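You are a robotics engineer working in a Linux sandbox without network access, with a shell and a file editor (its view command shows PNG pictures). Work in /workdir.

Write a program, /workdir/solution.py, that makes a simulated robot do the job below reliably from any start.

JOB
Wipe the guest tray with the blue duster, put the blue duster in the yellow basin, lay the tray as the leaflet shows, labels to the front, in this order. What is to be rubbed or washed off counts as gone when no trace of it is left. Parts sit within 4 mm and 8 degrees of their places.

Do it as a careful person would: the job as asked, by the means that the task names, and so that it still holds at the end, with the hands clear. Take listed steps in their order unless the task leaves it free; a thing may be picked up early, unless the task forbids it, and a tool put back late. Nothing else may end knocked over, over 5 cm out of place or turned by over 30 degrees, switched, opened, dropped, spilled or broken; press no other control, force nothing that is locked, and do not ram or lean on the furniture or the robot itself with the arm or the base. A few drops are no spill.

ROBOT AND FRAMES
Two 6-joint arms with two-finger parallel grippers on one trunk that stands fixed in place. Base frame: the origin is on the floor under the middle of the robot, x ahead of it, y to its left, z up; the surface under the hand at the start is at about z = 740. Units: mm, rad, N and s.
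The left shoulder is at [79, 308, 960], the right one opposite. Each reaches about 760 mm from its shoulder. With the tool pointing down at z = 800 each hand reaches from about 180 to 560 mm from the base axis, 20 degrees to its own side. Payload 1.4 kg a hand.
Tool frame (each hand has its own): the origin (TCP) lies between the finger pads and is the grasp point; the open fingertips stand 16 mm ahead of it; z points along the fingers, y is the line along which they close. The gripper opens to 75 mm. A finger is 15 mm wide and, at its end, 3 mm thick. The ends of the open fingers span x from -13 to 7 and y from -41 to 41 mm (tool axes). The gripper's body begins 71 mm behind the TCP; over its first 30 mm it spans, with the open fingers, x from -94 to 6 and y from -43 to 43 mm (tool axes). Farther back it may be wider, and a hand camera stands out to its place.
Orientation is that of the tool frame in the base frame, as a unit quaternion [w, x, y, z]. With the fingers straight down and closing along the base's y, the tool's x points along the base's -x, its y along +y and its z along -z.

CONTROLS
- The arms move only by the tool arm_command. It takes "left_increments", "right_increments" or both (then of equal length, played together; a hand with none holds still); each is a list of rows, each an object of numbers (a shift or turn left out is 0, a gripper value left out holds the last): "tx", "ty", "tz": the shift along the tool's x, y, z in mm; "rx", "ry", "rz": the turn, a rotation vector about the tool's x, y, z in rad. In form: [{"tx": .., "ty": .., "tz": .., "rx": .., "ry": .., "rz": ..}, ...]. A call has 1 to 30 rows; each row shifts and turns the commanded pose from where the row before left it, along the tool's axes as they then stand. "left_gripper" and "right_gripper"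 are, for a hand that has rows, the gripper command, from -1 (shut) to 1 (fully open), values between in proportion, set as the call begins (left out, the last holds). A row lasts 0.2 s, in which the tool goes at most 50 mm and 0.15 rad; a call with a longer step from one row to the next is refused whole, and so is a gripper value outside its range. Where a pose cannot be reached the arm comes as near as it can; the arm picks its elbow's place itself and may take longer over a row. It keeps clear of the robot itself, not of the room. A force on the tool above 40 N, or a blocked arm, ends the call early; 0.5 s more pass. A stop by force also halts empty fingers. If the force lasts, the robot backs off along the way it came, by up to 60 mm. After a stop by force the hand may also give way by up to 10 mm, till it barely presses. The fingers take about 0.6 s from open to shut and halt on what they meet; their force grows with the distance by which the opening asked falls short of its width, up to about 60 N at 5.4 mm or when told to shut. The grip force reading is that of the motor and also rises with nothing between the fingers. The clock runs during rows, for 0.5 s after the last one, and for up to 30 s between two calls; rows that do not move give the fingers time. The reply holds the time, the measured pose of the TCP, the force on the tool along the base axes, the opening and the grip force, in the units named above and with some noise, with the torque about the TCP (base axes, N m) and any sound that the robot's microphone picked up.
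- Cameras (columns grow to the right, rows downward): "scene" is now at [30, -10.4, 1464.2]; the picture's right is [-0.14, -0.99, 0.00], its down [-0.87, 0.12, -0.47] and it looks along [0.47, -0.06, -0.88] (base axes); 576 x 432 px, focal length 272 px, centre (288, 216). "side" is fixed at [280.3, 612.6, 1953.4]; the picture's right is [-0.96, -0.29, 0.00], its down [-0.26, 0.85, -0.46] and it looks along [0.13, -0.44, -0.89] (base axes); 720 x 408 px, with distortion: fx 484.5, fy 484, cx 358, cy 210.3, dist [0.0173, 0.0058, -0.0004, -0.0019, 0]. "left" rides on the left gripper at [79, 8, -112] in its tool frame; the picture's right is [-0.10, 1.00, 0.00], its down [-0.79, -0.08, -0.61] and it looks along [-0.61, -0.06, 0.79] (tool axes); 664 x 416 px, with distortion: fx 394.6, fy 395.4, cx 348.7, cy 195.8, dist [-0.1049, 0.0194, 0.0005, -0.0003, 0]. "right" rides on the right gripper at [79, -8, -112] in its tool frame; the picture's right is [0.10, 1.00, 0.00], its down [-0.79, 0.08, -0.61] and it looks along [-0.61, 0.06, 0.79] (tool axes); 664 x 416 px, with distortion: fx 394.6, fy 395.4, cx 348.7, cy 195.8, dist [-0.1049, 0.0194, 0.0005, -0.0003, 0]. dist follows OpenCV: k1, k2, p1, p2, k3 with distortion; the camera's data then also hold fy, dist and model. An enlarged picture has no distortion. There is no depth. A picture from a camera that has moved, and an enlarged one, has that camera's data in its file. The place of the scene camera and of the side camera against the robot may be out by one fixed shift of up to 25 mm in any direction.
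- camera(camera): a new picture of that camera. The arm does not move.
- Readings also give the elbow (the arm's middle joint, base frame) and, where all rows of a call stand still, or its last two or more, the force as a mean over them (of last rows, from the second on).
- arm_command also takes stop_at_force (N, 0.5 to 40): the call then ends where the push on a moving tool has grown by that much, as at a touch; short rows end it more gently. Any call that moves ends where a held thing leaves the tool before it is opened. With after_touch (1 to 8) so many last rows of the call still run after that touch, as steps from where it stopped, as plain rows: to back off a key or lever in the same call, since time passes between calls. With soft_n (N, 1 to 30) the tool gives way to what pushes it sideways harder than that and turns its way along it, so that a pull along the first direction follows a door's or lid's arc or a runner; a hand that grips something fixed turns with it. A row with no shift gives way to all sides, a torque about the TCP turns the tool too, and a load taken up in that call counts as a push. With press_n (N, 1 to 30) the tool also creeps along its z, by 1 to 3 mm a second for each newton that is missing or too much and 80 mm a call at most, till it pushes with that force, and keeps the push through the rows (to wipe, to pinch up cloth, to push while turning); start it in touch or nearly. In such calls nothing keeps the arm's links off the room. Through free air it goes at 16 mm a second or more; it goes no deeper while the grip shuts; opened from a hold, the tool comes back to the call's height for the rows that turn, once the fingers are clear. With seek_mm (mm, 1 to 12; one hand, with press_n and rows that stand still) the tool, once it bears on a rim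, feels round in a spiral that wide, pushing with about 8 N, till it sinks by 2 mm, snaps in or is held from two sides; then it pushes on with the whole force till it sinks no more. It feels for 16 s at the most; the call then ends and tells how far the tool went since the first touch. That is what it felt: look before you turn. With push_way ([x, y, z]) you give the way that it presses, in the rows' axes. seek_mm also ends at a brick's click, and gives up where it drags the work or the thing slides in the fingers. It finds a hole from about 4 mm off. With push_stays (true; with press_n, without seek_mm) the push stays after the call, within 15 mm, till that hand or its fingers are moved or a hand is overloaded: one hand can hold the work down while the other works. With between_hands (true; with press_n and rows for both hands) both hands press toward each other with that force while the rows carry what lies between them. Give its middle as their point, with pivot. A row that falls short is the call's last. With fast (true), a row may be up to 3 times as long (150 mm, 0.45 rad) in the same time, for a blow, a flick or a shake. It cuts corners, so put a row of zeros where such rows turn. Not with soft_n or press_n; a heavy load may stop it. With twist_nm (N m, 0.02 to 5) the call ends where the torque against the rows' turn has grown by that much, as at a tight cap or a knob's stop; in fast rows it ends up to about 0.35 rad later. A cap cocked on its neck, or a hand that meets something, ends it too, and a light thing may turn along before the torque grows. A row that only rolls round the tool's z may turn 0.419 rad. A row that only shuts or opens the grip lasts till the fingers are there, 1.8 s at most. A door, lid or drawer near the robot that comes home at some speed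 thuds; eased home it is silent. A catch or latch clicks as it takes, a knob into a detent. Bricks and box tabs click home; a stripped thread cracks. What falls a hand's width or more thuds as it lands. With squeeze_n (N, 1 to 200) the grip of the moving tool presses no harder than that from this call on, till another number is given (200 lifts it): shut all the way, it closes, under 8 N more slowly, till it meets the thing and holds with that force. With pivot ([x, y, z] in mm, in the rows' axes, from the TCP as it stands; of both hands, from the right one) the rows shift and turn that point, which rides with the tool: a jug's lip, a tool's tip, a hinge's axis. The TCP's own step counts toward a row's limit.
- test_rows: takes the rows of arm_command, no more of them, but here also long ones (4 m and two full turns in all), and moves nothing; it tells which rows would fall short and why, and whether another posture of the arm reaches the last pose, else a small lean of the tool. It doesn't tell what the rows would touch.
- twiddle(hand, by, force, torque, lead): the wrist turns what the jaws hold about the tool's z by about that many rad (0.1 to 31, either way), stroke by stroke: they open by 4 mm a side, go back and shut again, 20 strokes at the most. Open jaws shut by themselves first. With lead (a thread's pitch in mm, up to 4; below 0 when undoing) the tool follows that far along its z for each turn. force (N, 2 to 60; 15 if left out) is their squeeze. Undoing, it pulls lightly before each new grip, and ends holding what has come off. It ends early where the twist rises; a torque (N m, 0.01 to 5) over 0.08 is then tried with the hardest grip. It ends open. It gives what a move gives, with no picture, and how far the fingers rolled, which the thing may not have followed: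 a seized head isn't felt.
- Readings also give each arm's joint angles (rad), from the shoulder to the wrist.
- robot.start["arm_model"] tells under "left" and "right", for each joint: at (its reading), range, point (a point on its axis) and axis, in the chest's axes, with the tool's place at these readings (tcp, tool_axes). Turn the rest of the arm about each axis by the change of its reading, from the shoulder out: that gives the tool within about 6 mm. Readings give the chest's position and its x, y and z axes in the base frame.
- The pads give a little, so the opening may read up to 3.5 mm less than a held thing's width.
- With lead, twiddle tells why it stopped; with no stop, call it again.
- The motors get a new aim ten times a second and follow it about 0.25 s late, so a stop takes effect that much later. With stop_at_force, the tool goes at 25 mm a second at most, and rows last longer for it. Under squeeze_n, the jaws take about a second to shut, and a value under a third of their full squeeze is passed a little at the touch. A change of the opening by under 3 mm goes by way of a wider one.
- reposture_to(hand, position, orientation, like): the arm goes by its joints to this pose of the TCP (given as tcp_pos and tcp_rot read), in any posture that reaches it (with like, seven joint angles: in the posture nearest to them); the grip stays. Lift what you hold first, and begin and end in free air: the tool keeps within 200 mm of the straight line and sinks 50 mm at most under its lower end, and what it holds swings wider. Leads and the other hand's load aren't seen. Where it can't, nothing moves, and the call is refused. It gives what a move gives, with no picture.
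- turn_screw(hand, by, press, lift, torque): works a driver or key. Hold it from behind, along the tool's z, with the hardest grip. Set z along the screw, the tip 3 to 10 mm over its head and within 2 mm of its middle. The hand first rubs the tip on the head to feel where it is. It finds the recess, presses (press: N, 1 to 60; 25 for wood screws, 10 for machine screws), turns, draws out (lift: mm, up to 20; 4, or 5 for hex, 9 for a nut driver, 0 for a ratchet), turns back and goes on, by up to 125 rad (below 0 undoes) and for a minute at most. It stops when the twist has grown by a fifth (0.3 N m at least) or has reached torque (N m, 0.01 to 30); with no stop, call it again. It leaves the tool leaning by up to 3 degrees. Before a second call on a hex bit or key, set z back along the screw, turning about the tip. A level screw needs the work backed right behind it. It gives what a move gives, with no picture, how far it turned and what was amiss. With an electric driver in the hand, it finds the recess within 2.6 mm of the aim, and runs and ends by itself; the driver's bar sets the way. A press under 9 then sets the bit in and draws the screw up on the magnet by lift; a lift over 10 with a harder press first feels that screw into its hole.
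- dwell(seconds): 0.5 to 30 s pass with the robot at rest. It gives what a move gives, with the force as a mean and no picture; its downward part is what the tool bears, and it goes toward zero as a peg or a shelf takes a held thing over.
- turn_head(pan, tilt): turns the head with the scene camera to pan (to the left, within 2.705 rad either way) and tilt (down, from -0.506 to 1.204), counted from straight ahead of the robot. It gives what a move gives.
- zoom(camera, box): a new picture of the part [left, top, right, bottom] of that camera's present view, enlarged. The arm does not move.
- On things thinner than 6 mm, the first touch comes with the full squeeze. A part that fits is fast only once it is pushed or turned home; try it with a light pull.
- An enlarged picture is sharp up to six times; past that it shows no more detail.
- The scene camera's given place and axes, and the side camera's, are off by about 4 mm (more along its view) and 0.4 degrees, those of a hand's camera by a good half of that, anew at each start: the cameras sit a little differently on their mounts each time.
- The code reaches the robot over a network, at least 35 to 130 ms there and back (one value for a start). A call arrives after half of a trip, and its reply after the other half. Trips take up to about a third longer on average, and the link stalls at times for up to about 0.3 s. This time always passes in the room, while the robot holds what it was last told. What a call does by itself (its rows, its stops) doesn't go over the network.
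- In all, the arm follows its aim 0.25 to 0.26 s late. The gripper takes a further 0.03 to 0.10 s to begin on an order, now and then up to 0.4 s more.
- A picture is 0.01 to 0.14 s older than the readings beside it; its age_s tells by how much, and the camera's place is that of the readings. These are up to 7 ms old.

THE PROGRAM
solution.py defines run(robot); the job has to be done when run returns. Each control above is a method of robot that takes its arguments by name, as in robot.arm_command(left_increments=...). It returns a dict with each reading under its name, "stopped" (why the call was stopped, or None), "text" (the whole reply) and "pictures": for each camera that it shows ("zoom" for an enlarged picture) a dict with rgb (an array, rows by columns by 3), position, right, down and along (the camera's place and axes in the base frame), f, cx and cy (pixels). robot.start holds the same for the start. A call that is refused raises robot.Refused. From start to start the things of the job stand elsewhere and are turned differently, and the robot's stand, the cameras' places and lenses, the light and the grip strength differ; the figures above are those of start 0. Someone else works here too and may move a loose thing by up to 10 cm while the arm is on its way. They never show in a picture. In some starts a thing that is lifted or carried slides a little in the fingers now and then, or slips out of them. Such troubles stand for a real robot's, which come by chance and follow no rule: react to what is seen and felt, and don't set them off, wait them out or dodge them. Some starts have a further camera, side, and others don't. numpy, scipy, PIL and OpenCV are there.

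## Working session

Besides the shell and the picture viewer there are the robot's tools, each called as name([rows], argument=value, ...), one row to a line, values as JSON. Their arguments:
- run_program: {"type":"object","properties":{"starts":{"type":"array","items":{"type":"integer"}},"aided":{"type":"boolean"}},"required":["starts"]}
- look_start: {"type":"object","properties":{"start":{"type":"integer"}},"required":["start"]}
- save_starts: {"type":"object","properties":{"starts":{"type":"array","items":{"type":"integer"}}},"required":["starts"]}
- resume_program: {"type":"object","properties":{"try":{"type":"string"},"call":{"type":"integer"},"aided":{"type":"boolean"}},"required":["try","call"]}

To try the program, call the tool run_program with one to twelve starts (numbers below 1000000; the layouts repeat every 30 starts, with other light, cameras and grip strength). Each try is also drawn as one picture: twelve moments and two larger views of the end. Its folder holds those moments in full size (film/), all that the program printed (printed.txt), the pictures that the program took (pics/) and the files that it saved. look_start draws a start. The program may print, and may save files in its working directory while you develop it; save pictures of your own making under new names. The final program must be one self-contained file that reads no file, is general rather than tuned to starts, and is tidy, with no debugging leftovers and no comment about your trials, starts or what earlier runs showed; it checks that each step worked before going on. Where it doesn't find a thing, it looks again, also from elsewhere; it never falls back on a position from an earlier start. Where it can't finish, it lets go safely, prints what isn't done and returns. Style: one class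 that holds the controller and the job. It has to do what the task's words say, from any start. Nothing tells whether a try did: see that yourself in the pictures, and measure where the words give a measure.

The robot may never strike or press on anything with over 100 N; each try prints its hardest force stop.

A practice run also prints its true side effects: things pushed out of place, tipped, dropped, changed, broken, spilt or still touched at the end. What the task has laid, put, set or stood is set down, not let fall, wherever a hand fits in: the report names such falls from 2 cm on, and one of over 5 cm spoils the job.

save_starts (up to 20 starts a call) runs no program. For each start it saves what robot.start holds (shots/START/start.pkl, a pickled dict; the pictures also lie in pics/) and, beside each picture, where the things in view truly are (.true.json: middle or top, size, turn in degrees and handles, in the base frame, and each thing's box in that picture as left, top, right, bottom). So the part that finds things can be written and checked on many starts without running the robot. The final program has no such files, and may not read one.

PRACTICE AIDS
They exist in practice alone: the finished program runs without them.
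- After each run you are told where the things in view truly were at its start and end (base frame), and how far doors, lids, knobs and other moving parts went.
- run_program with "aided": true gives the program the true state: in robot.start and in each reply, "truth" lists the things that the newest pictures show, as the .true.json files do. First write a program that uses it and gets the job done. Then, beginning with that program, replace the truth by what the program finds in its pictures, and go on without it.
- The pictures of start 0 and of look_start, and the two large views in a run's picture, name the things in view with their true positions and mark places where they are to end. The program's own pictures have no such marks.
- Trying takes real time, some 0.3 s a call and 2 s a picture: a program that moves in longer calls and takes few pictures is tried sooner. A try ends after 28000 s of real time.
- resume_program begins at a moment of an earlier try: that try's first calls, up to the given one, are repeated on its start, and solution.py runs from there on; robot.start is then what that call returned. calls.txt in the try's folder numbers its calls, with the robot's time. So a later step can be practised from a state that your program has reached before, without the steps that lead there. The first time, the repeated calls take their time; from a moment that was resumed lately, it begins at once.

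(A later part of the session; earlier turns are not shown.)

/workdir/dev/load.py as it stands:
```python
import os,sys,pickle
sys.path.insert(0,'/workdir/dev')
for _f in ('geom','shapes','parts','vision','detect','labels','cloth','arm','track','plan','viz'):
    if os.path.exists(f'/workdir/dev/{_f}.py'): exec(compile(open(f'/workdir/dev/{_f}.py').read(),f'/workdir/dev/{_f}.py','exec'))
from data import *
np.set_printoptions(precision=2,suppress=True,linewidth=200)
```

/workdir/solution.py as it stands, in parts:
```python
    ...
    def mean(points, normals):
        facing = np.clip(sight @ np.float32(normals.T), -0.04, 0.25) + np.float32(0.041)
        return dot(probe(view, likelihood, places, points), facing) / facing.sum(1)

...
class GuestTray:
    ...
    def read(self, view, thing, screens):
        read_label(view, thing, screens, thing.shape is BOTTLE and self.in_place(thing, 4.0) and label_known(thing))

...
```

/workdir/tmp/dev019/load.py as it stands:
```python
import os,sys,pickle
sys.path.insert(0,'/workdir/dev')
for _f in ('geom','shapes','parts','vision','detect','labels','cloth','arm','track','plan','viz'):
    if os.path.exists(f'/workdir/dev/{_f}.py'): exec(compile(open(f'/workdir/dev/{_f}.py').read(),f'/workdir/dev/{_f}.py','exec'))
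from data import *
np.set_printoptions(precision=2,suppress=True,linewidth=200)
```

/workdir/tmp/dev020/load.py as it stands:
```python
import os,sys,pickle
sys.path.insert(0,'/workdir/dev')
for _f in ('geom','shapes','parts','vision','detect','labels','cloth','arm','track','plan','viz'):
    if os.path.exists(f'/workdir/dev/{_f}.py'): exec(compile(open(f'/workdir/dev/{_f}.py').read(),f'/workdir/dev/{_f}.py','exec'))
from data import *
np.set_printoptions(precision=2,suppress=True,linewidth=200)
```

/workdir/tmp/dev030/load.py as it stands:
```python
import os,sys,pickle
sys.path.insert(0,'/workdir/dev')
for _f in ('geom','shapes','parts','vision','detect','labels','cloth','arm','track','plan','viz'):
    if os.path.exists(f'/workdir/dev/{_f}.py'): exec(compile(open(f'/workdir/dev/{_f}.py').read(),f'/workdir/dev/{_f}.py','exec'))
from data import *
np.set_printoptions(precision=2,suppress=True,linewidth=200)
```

```bash
cd /workdir && timeout 60 python3 tmp/fin.py 033 end $(seq 148 157); timeout 60 python3 tmp/fin.py 033 wipe $(seq 148 157); timeout 100 ./py ../tmp/rest.py 033 $(seq 148 157); for s in $(seq 148 157); do echo "== $s"; tail -n 6 runs/033_start$s/printed.txt | cut -c1-200; done
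```

```text
148 [(1, 911, '092_'), (1, 911, '245_')]
149 [(1, 907, '103_'), (1, 907, '298_')]
150 [(2, 1120, '021_'), (2, 1120, '141_')]
151 [(1, 908, '021_'), (1, 908, '203_')]
152 [(1, 901, '021_'), (1, 901, '140_')]
153 [(1, 1053, '021_'), (1, 1053, '203_')]
154 [(1, 891, '021_'), (1, 891, '208_')]
155 [(2, 1038, '021_'), (2, 1038, '143_')]
156 [(1, 1097, '021_'), (1, 1097, '131_')]
157 [(1, 1056, '021_'), (1, 1056, '140_')]
148 cal 0.75 yaw -90.0 back coaster 1.4 (0.81) | front coaster 1.5 (0.82) | back cover 1.1 (0.72) | front cover 0.6 (0.75) | listed worst 2.3 shower cap
149 cal 0.77 yaw -89.9 back coaster 1.1 (0.82) | front coaster 1.6 (0.79) | back cover 2.1 (0.70) | front cover 1.8 (0.77) | listed worst 2.6 shampoo
150 cal 0.74 yaw -179.8 back coaster 1.1 (0.79) | front coaster 0.5 (0.86) | back cover 2.5 (0.80) | front cover 1.0 (0.73) | listed worst 2.3 conditioner
151 cal 0.73 yaw -87.8 back coaster 1.4 (0.75) | front coaster 0.2 (0.86) | back cover 1.6 (0.72) | front cover 0.7 (0.74) | listed worst 2.1 soap dish
152 cal 0.79 yaw -88.9 back coaster 1.5 (0.85) | front coaster 0.9 (0.74) | back cover 1.1 (0.74) | front cover 1.5 (0.80) | listed worst 1.7 shower cap
153 cal 0.75 yaw -87.1 back coaster 1.4 (0.87) | front coaster 2.2 (0.88) | back cover 1.1 (0.73) | front cover 1.0 (0.79) | listed worst 1.6 shampoo
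154 cal 0.76 yaw -92.9 back coaster 0.8 (0.82) | front coaster 1.4 (0.84) | back cover 0.4 (0.76) | front cover 0.8 (0.78) | listed worst 2.8 soap dish
155 cal 0.73 yaw 179.1 back coaster 0.2 (0.81) | front coaster 0.9 (0.78) | back cover 1.7 (0.72) | front cover 1.5 (0.64) | listed worst 1.6 carton rack
156 cal 0.72 yaw -90.8 back coaster 1.9 (0.89) | front coaster 1.1 (0.83) | back cover 0.5 (0.74) | front cover 1.8 (0.78) | listed worst 2.0 conditioner
157 cal 0.68 yaw -90.8 back coaster 1.5 (0.84) | front coaster 1.2 (0.87) | back cover 0.9 (0.69) | front cover 1.2 (0.74) | listed worst 2.0 shower gel
== 148
Done: tray wiped, duster in the basin, tray laid.
== 149
Done: tray wiped, duster in the basin, tray laid.
== 150
Done: tray wiped, duster in the basin, tray laid.
== 151
Done: tray wiped, duster in the basin, tray laid.
== 152
Done: tray wiped, duster in the basin, tray laid.
== 153
Done: tray wiped, duster in the basin, tray laid.
== 154
Done: tray wiped, duster in the basin, tray laid.
== 155
Done: tray wiped, duster in the basin, tray laid.
== 156
Done: tray wiped, duster in the basin, tray laid.
== 157
Done: tray wiped, duster in the basin, tray laid.
```

View /workdir/tmp/a.png

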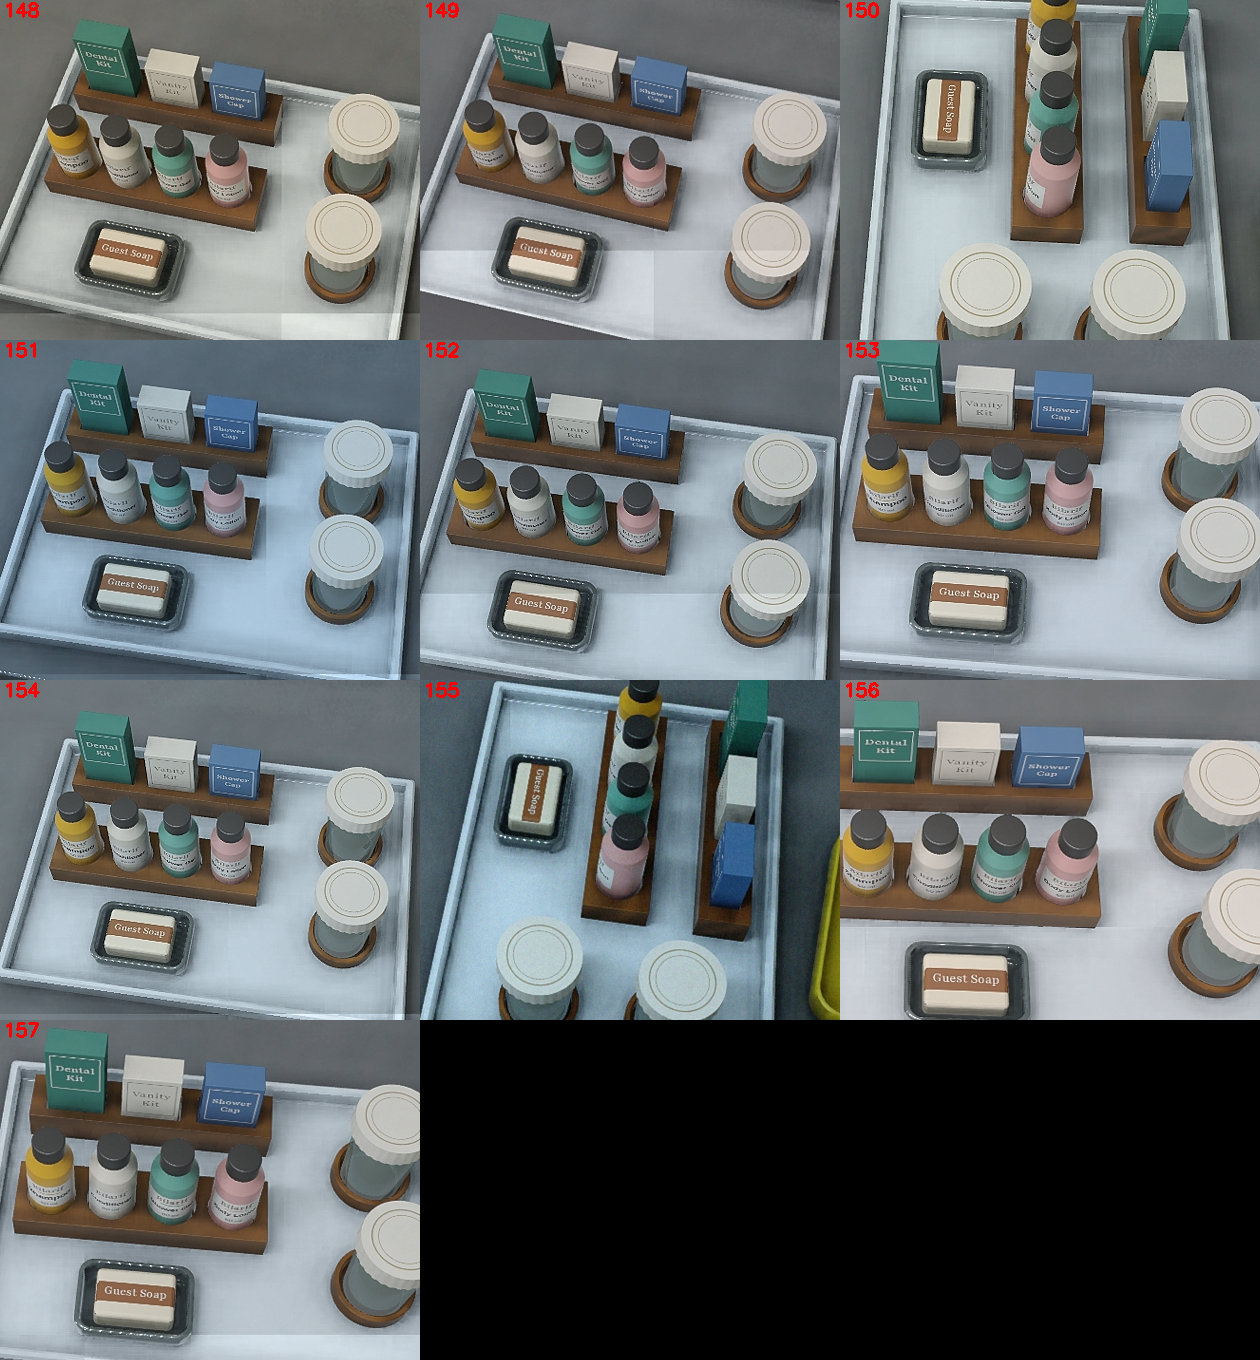

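View /workdir/tmp/b.png

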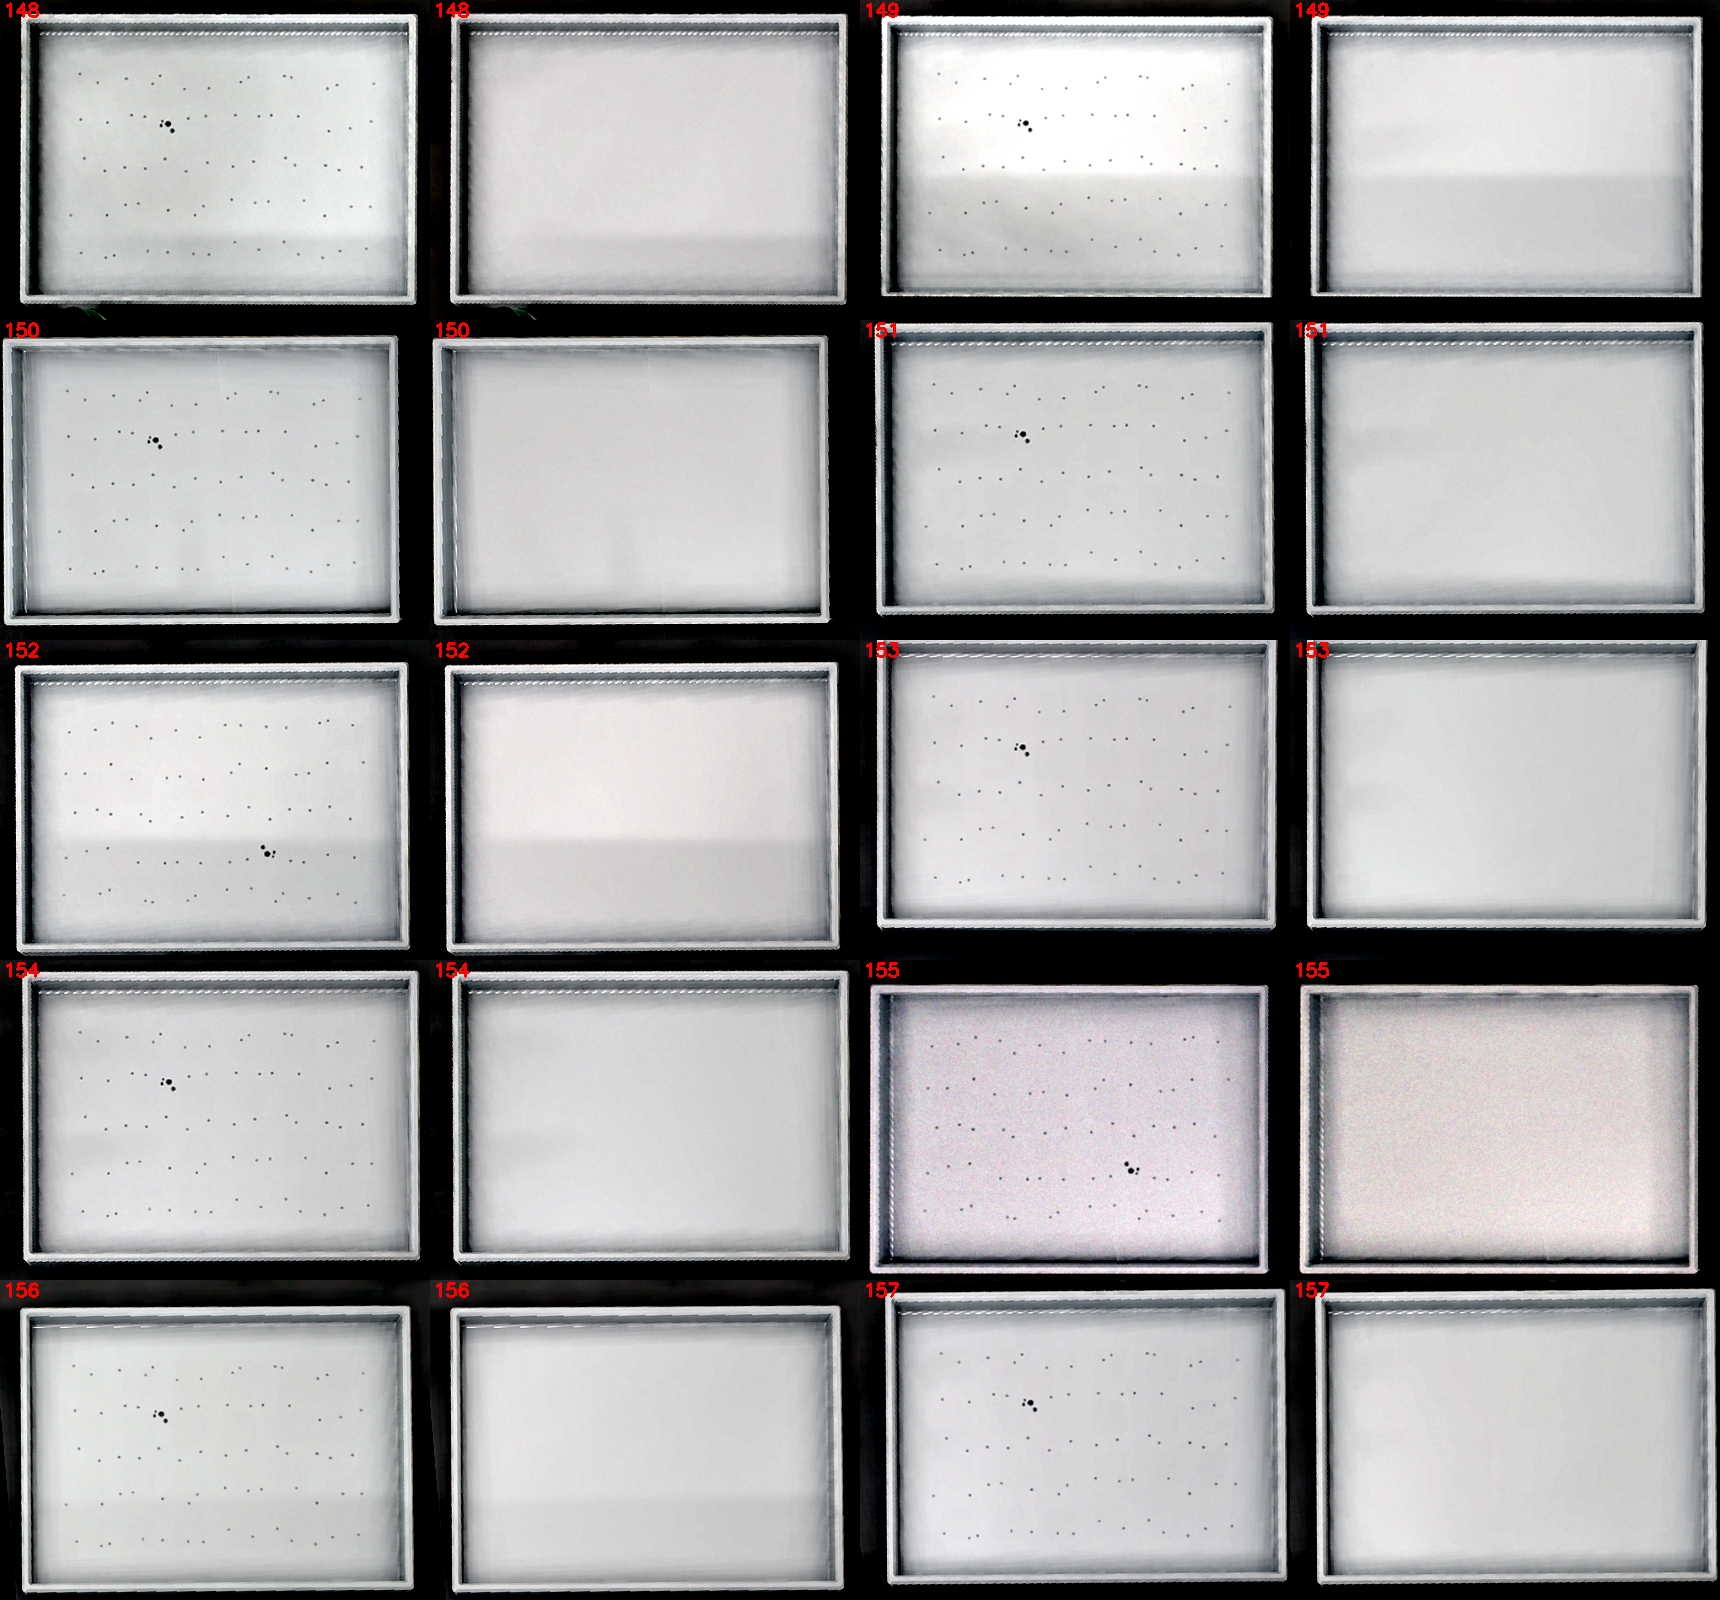

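```bash
cd /workdir && cat tmp/around.py; ls runs/033_start150; sed -n 50,60p runs/033_start151/calls.txt; grep -n "dwell" solution.py
```

```text
# around.py RUN start:call ... : last hand picture before the call, and the first head mosaic after it
import sys,glob,json,cv2,numpy as np
run=sys.argv[1]; args=sys.argv[2:]
src=open('/workdir/tmp/fin.py').read(); sys.argv=['',run,'end']; G_={}; exec(src[:src.index('tiles=[]')],G_)
rows=[]
for a in args:
    s,c=a.split(':'); d=f'/workdir/runs/{run}_start{s}'
    calls=[int(l.split()[0]) for l in open(d+'/calls.txt') if l.split()[-1]=='zoom']
    F=sorted(glob.glob(d+'/pics/*zoom.png'),key=lambda f:int(f.split('/')[-1].split('_')[0])); at=dict(zip(F,calls))
    hand=[f for f in F if at[f]<int(c) and json.load(open(f[:-3]+'json'))['position'][2]<1400][-1]
    g=[g for g in G_['groups'](s) if at[g[0]['file']]>int(c) and len(g)>=12][0]
    M=G_['stitch'](g)[0][200:1200,250:2050]
    im=np.hstack([cv2.resize(cv2.imread(hand),(720,450)),cv2.resize(M,(810,450),interpolation=cv2.INTER_AREA)]); cv2.putText(im,a,(3,20),0,.7,(0,0,255),2); rows.append(im)
cv2.imwrite('/workdir/tmp/a.png',np.vstack(rows))
calls.txt
film
film.png
pics
printed.txt
solution.py
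50 123.5 s arm_command
51 127.4 s arm_command
52 134.0 s arm_command
53 137.0 s arm_command
54 139.0 s dwell
55 139.1 s zoom
56 140.5 s arm_command
57 146.3 s arm_command
58 147.2 s arm_command
59 147.3 s zoom
60 153.9 s arm_command
2565:            self.note(self.robot.dwell(seconds=1.5))
```

```bash
cd /workdir && sed -n 2555,2575p solution.py; timeout 60 python3 tmp/around.py 033 150:127 150:168 150:438 150:604 && cp tmp/a.png tmp/s150.png; timeout 60 python3 tmp/around.py 033 155:164 155:392 155:602 155:627 && cp tmp/a.png tmp/s155.png; timeout 60 python3 tmp/around.py 033 151:54 151:56 151:60 && cp tmp/a.png tmp/s151.png
```

```text
    # ------------------------------------------------------------ taking and putting

    def in_hand(self, arm):
        """The grasp that the arm has, in the form of grasps to choose from."""
        return Record(tools=true_tool(arm)[None], grips=arm.grip[None], widths=np.array([arm.gap]),
                      openings=np.array([arm.gap]), costs=np.zeros(1), leeway=1.0, deep=True)

    def still_holds(self, arm):
        """Whether the fingers still rest on the thing; if not, its place is no longer known."""
        if slackened(arm):
            self.note(self.robot.dwell(seconds=1.5))
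            if arm.gap < max(0.2 * arm.width, 1.6):
                arm.held.T = true_tool(arm) @ arm.grip
                forget(arm.held)
                arm.held.last, arm.held, self.disturbed = None, None, True
            arm.width = arm.gap
        return arm.held is not None

    def approach(self, thing, move):
        """Brings the open hand over a thing, looking twice; returns how far that is from its planned pose."""
        arm, planned, turn = move.arm, thing.T, label_turns(thing)[0]
```

View /workdir/tmp/s150.png

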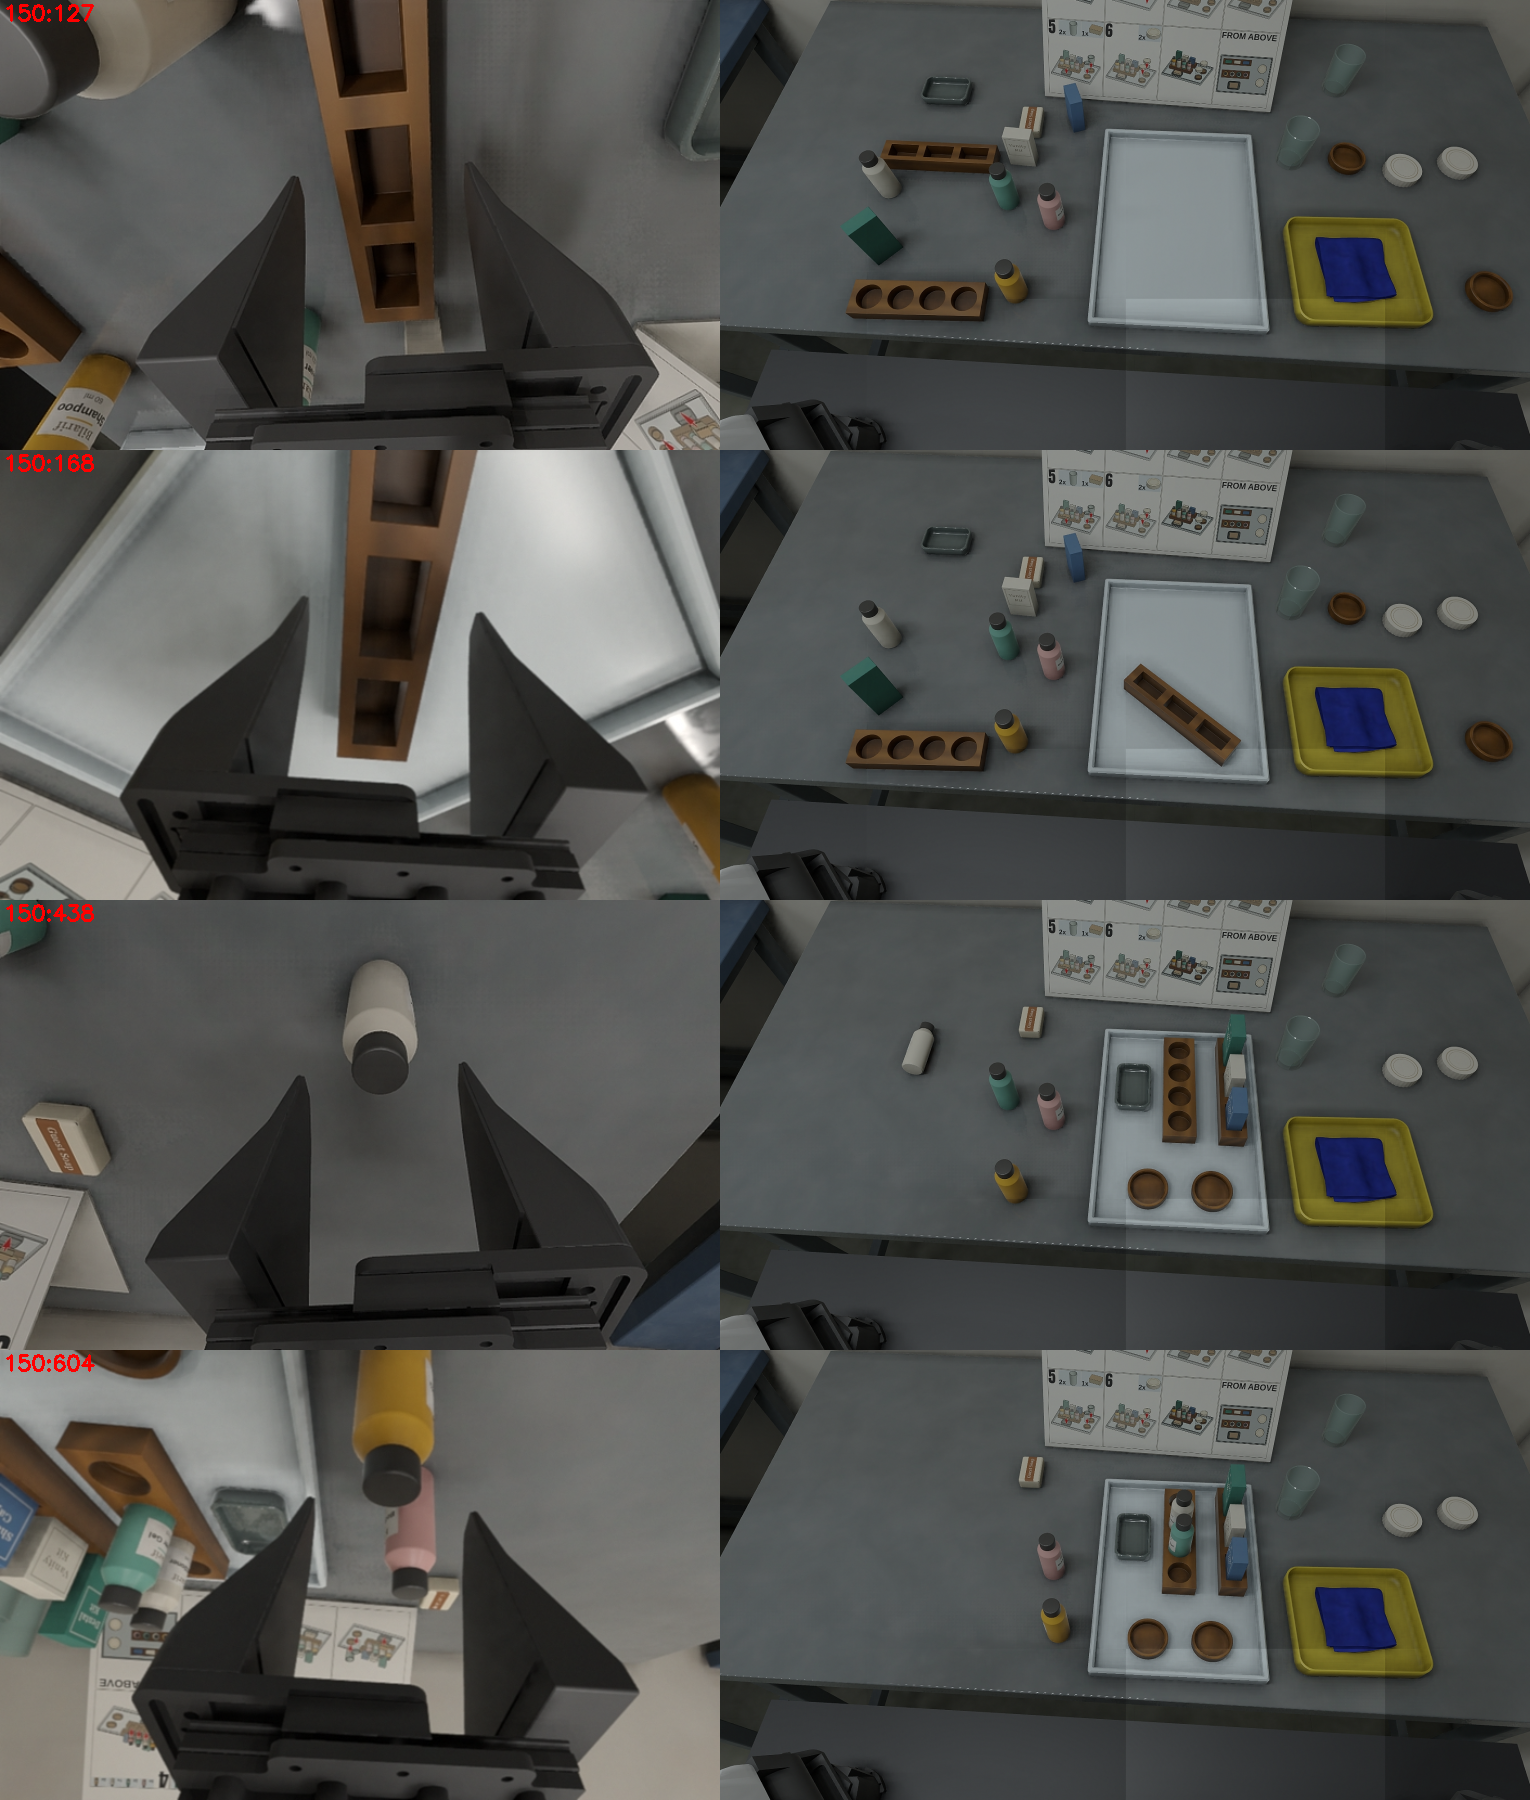

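View /workdir/tmp/s155.png

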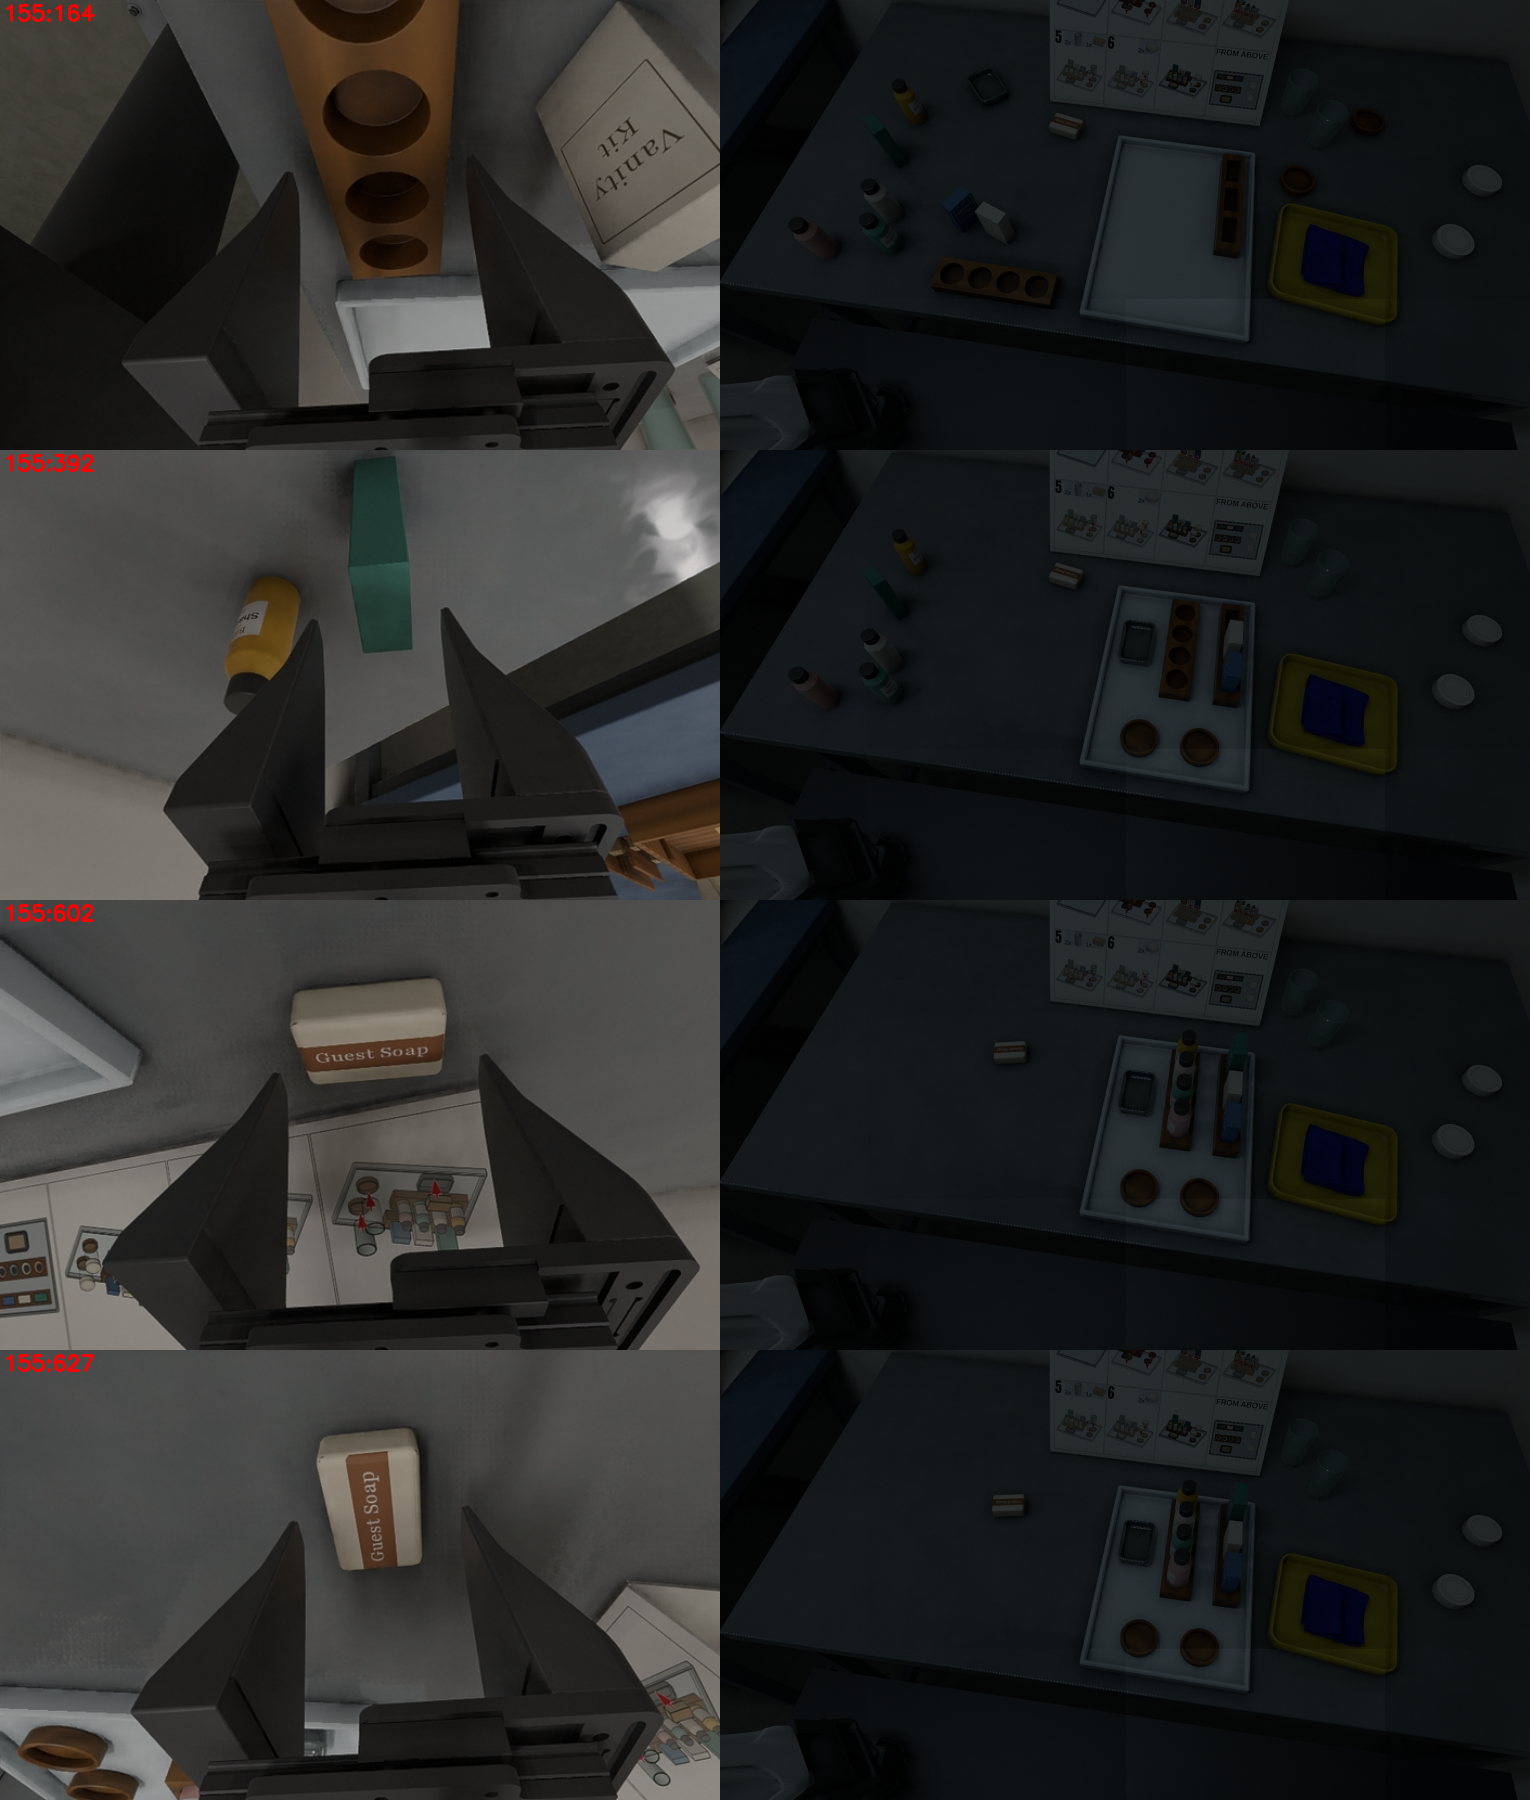

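View /workdir/tmp/s151.png

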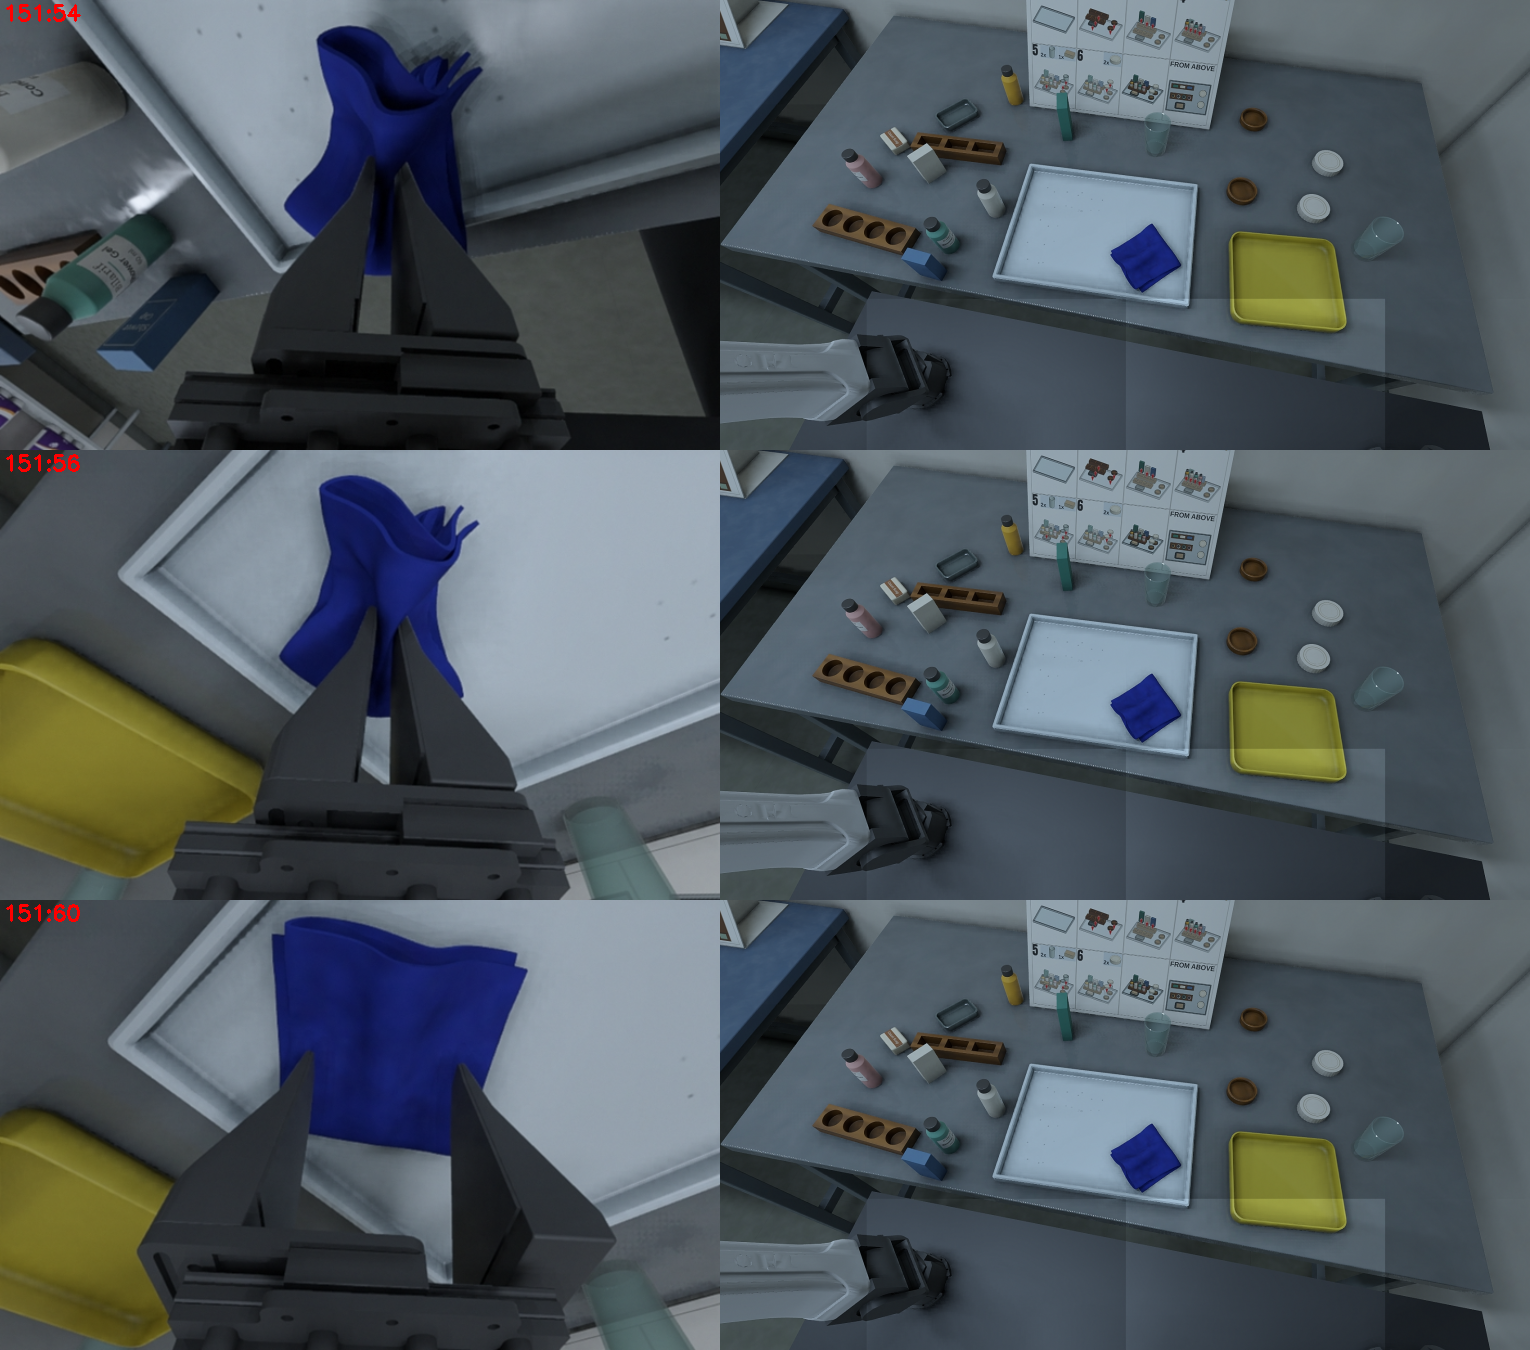

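```bash
cd /workdir && cat > tmp/basin.py <<'EOF'
import sys,cv2,numpy as np
src=open('/workdir/tmp/fin.py').read(); sys.argv=['','033','end']; G={}; exec(src[:src.index('tiles=[]')],G)
T=[]
for s in range(148,158):
    g=[g for g in G['groups'](str(s)) if len(g)>=12][-1]
    M=G['stitch'](g)[0][200:1250,150:2250]
    im=cv2.resize(M,(760,380),interpolation=cv2.INTER_AREA).astype(np.float32); im=np.clip(im*110/im.mean(),0,255).astype(np.uint8)
    cv2.putText(im,str(s),(3,20),0,.7,(0,0,255),2); T.append(im)
cv2.imwrite('/workdir/tmp/c.png',np.vstack([np.hstack(T[i:i+2]) for i in range(0,10,2)]))
EOF
timeout 90 python3 tmp/basin.py; cmp solution.py runs/033_start150/solution.py && echo "solution.py is the file that ran"
```

```text
solution.py is the file that ran
```

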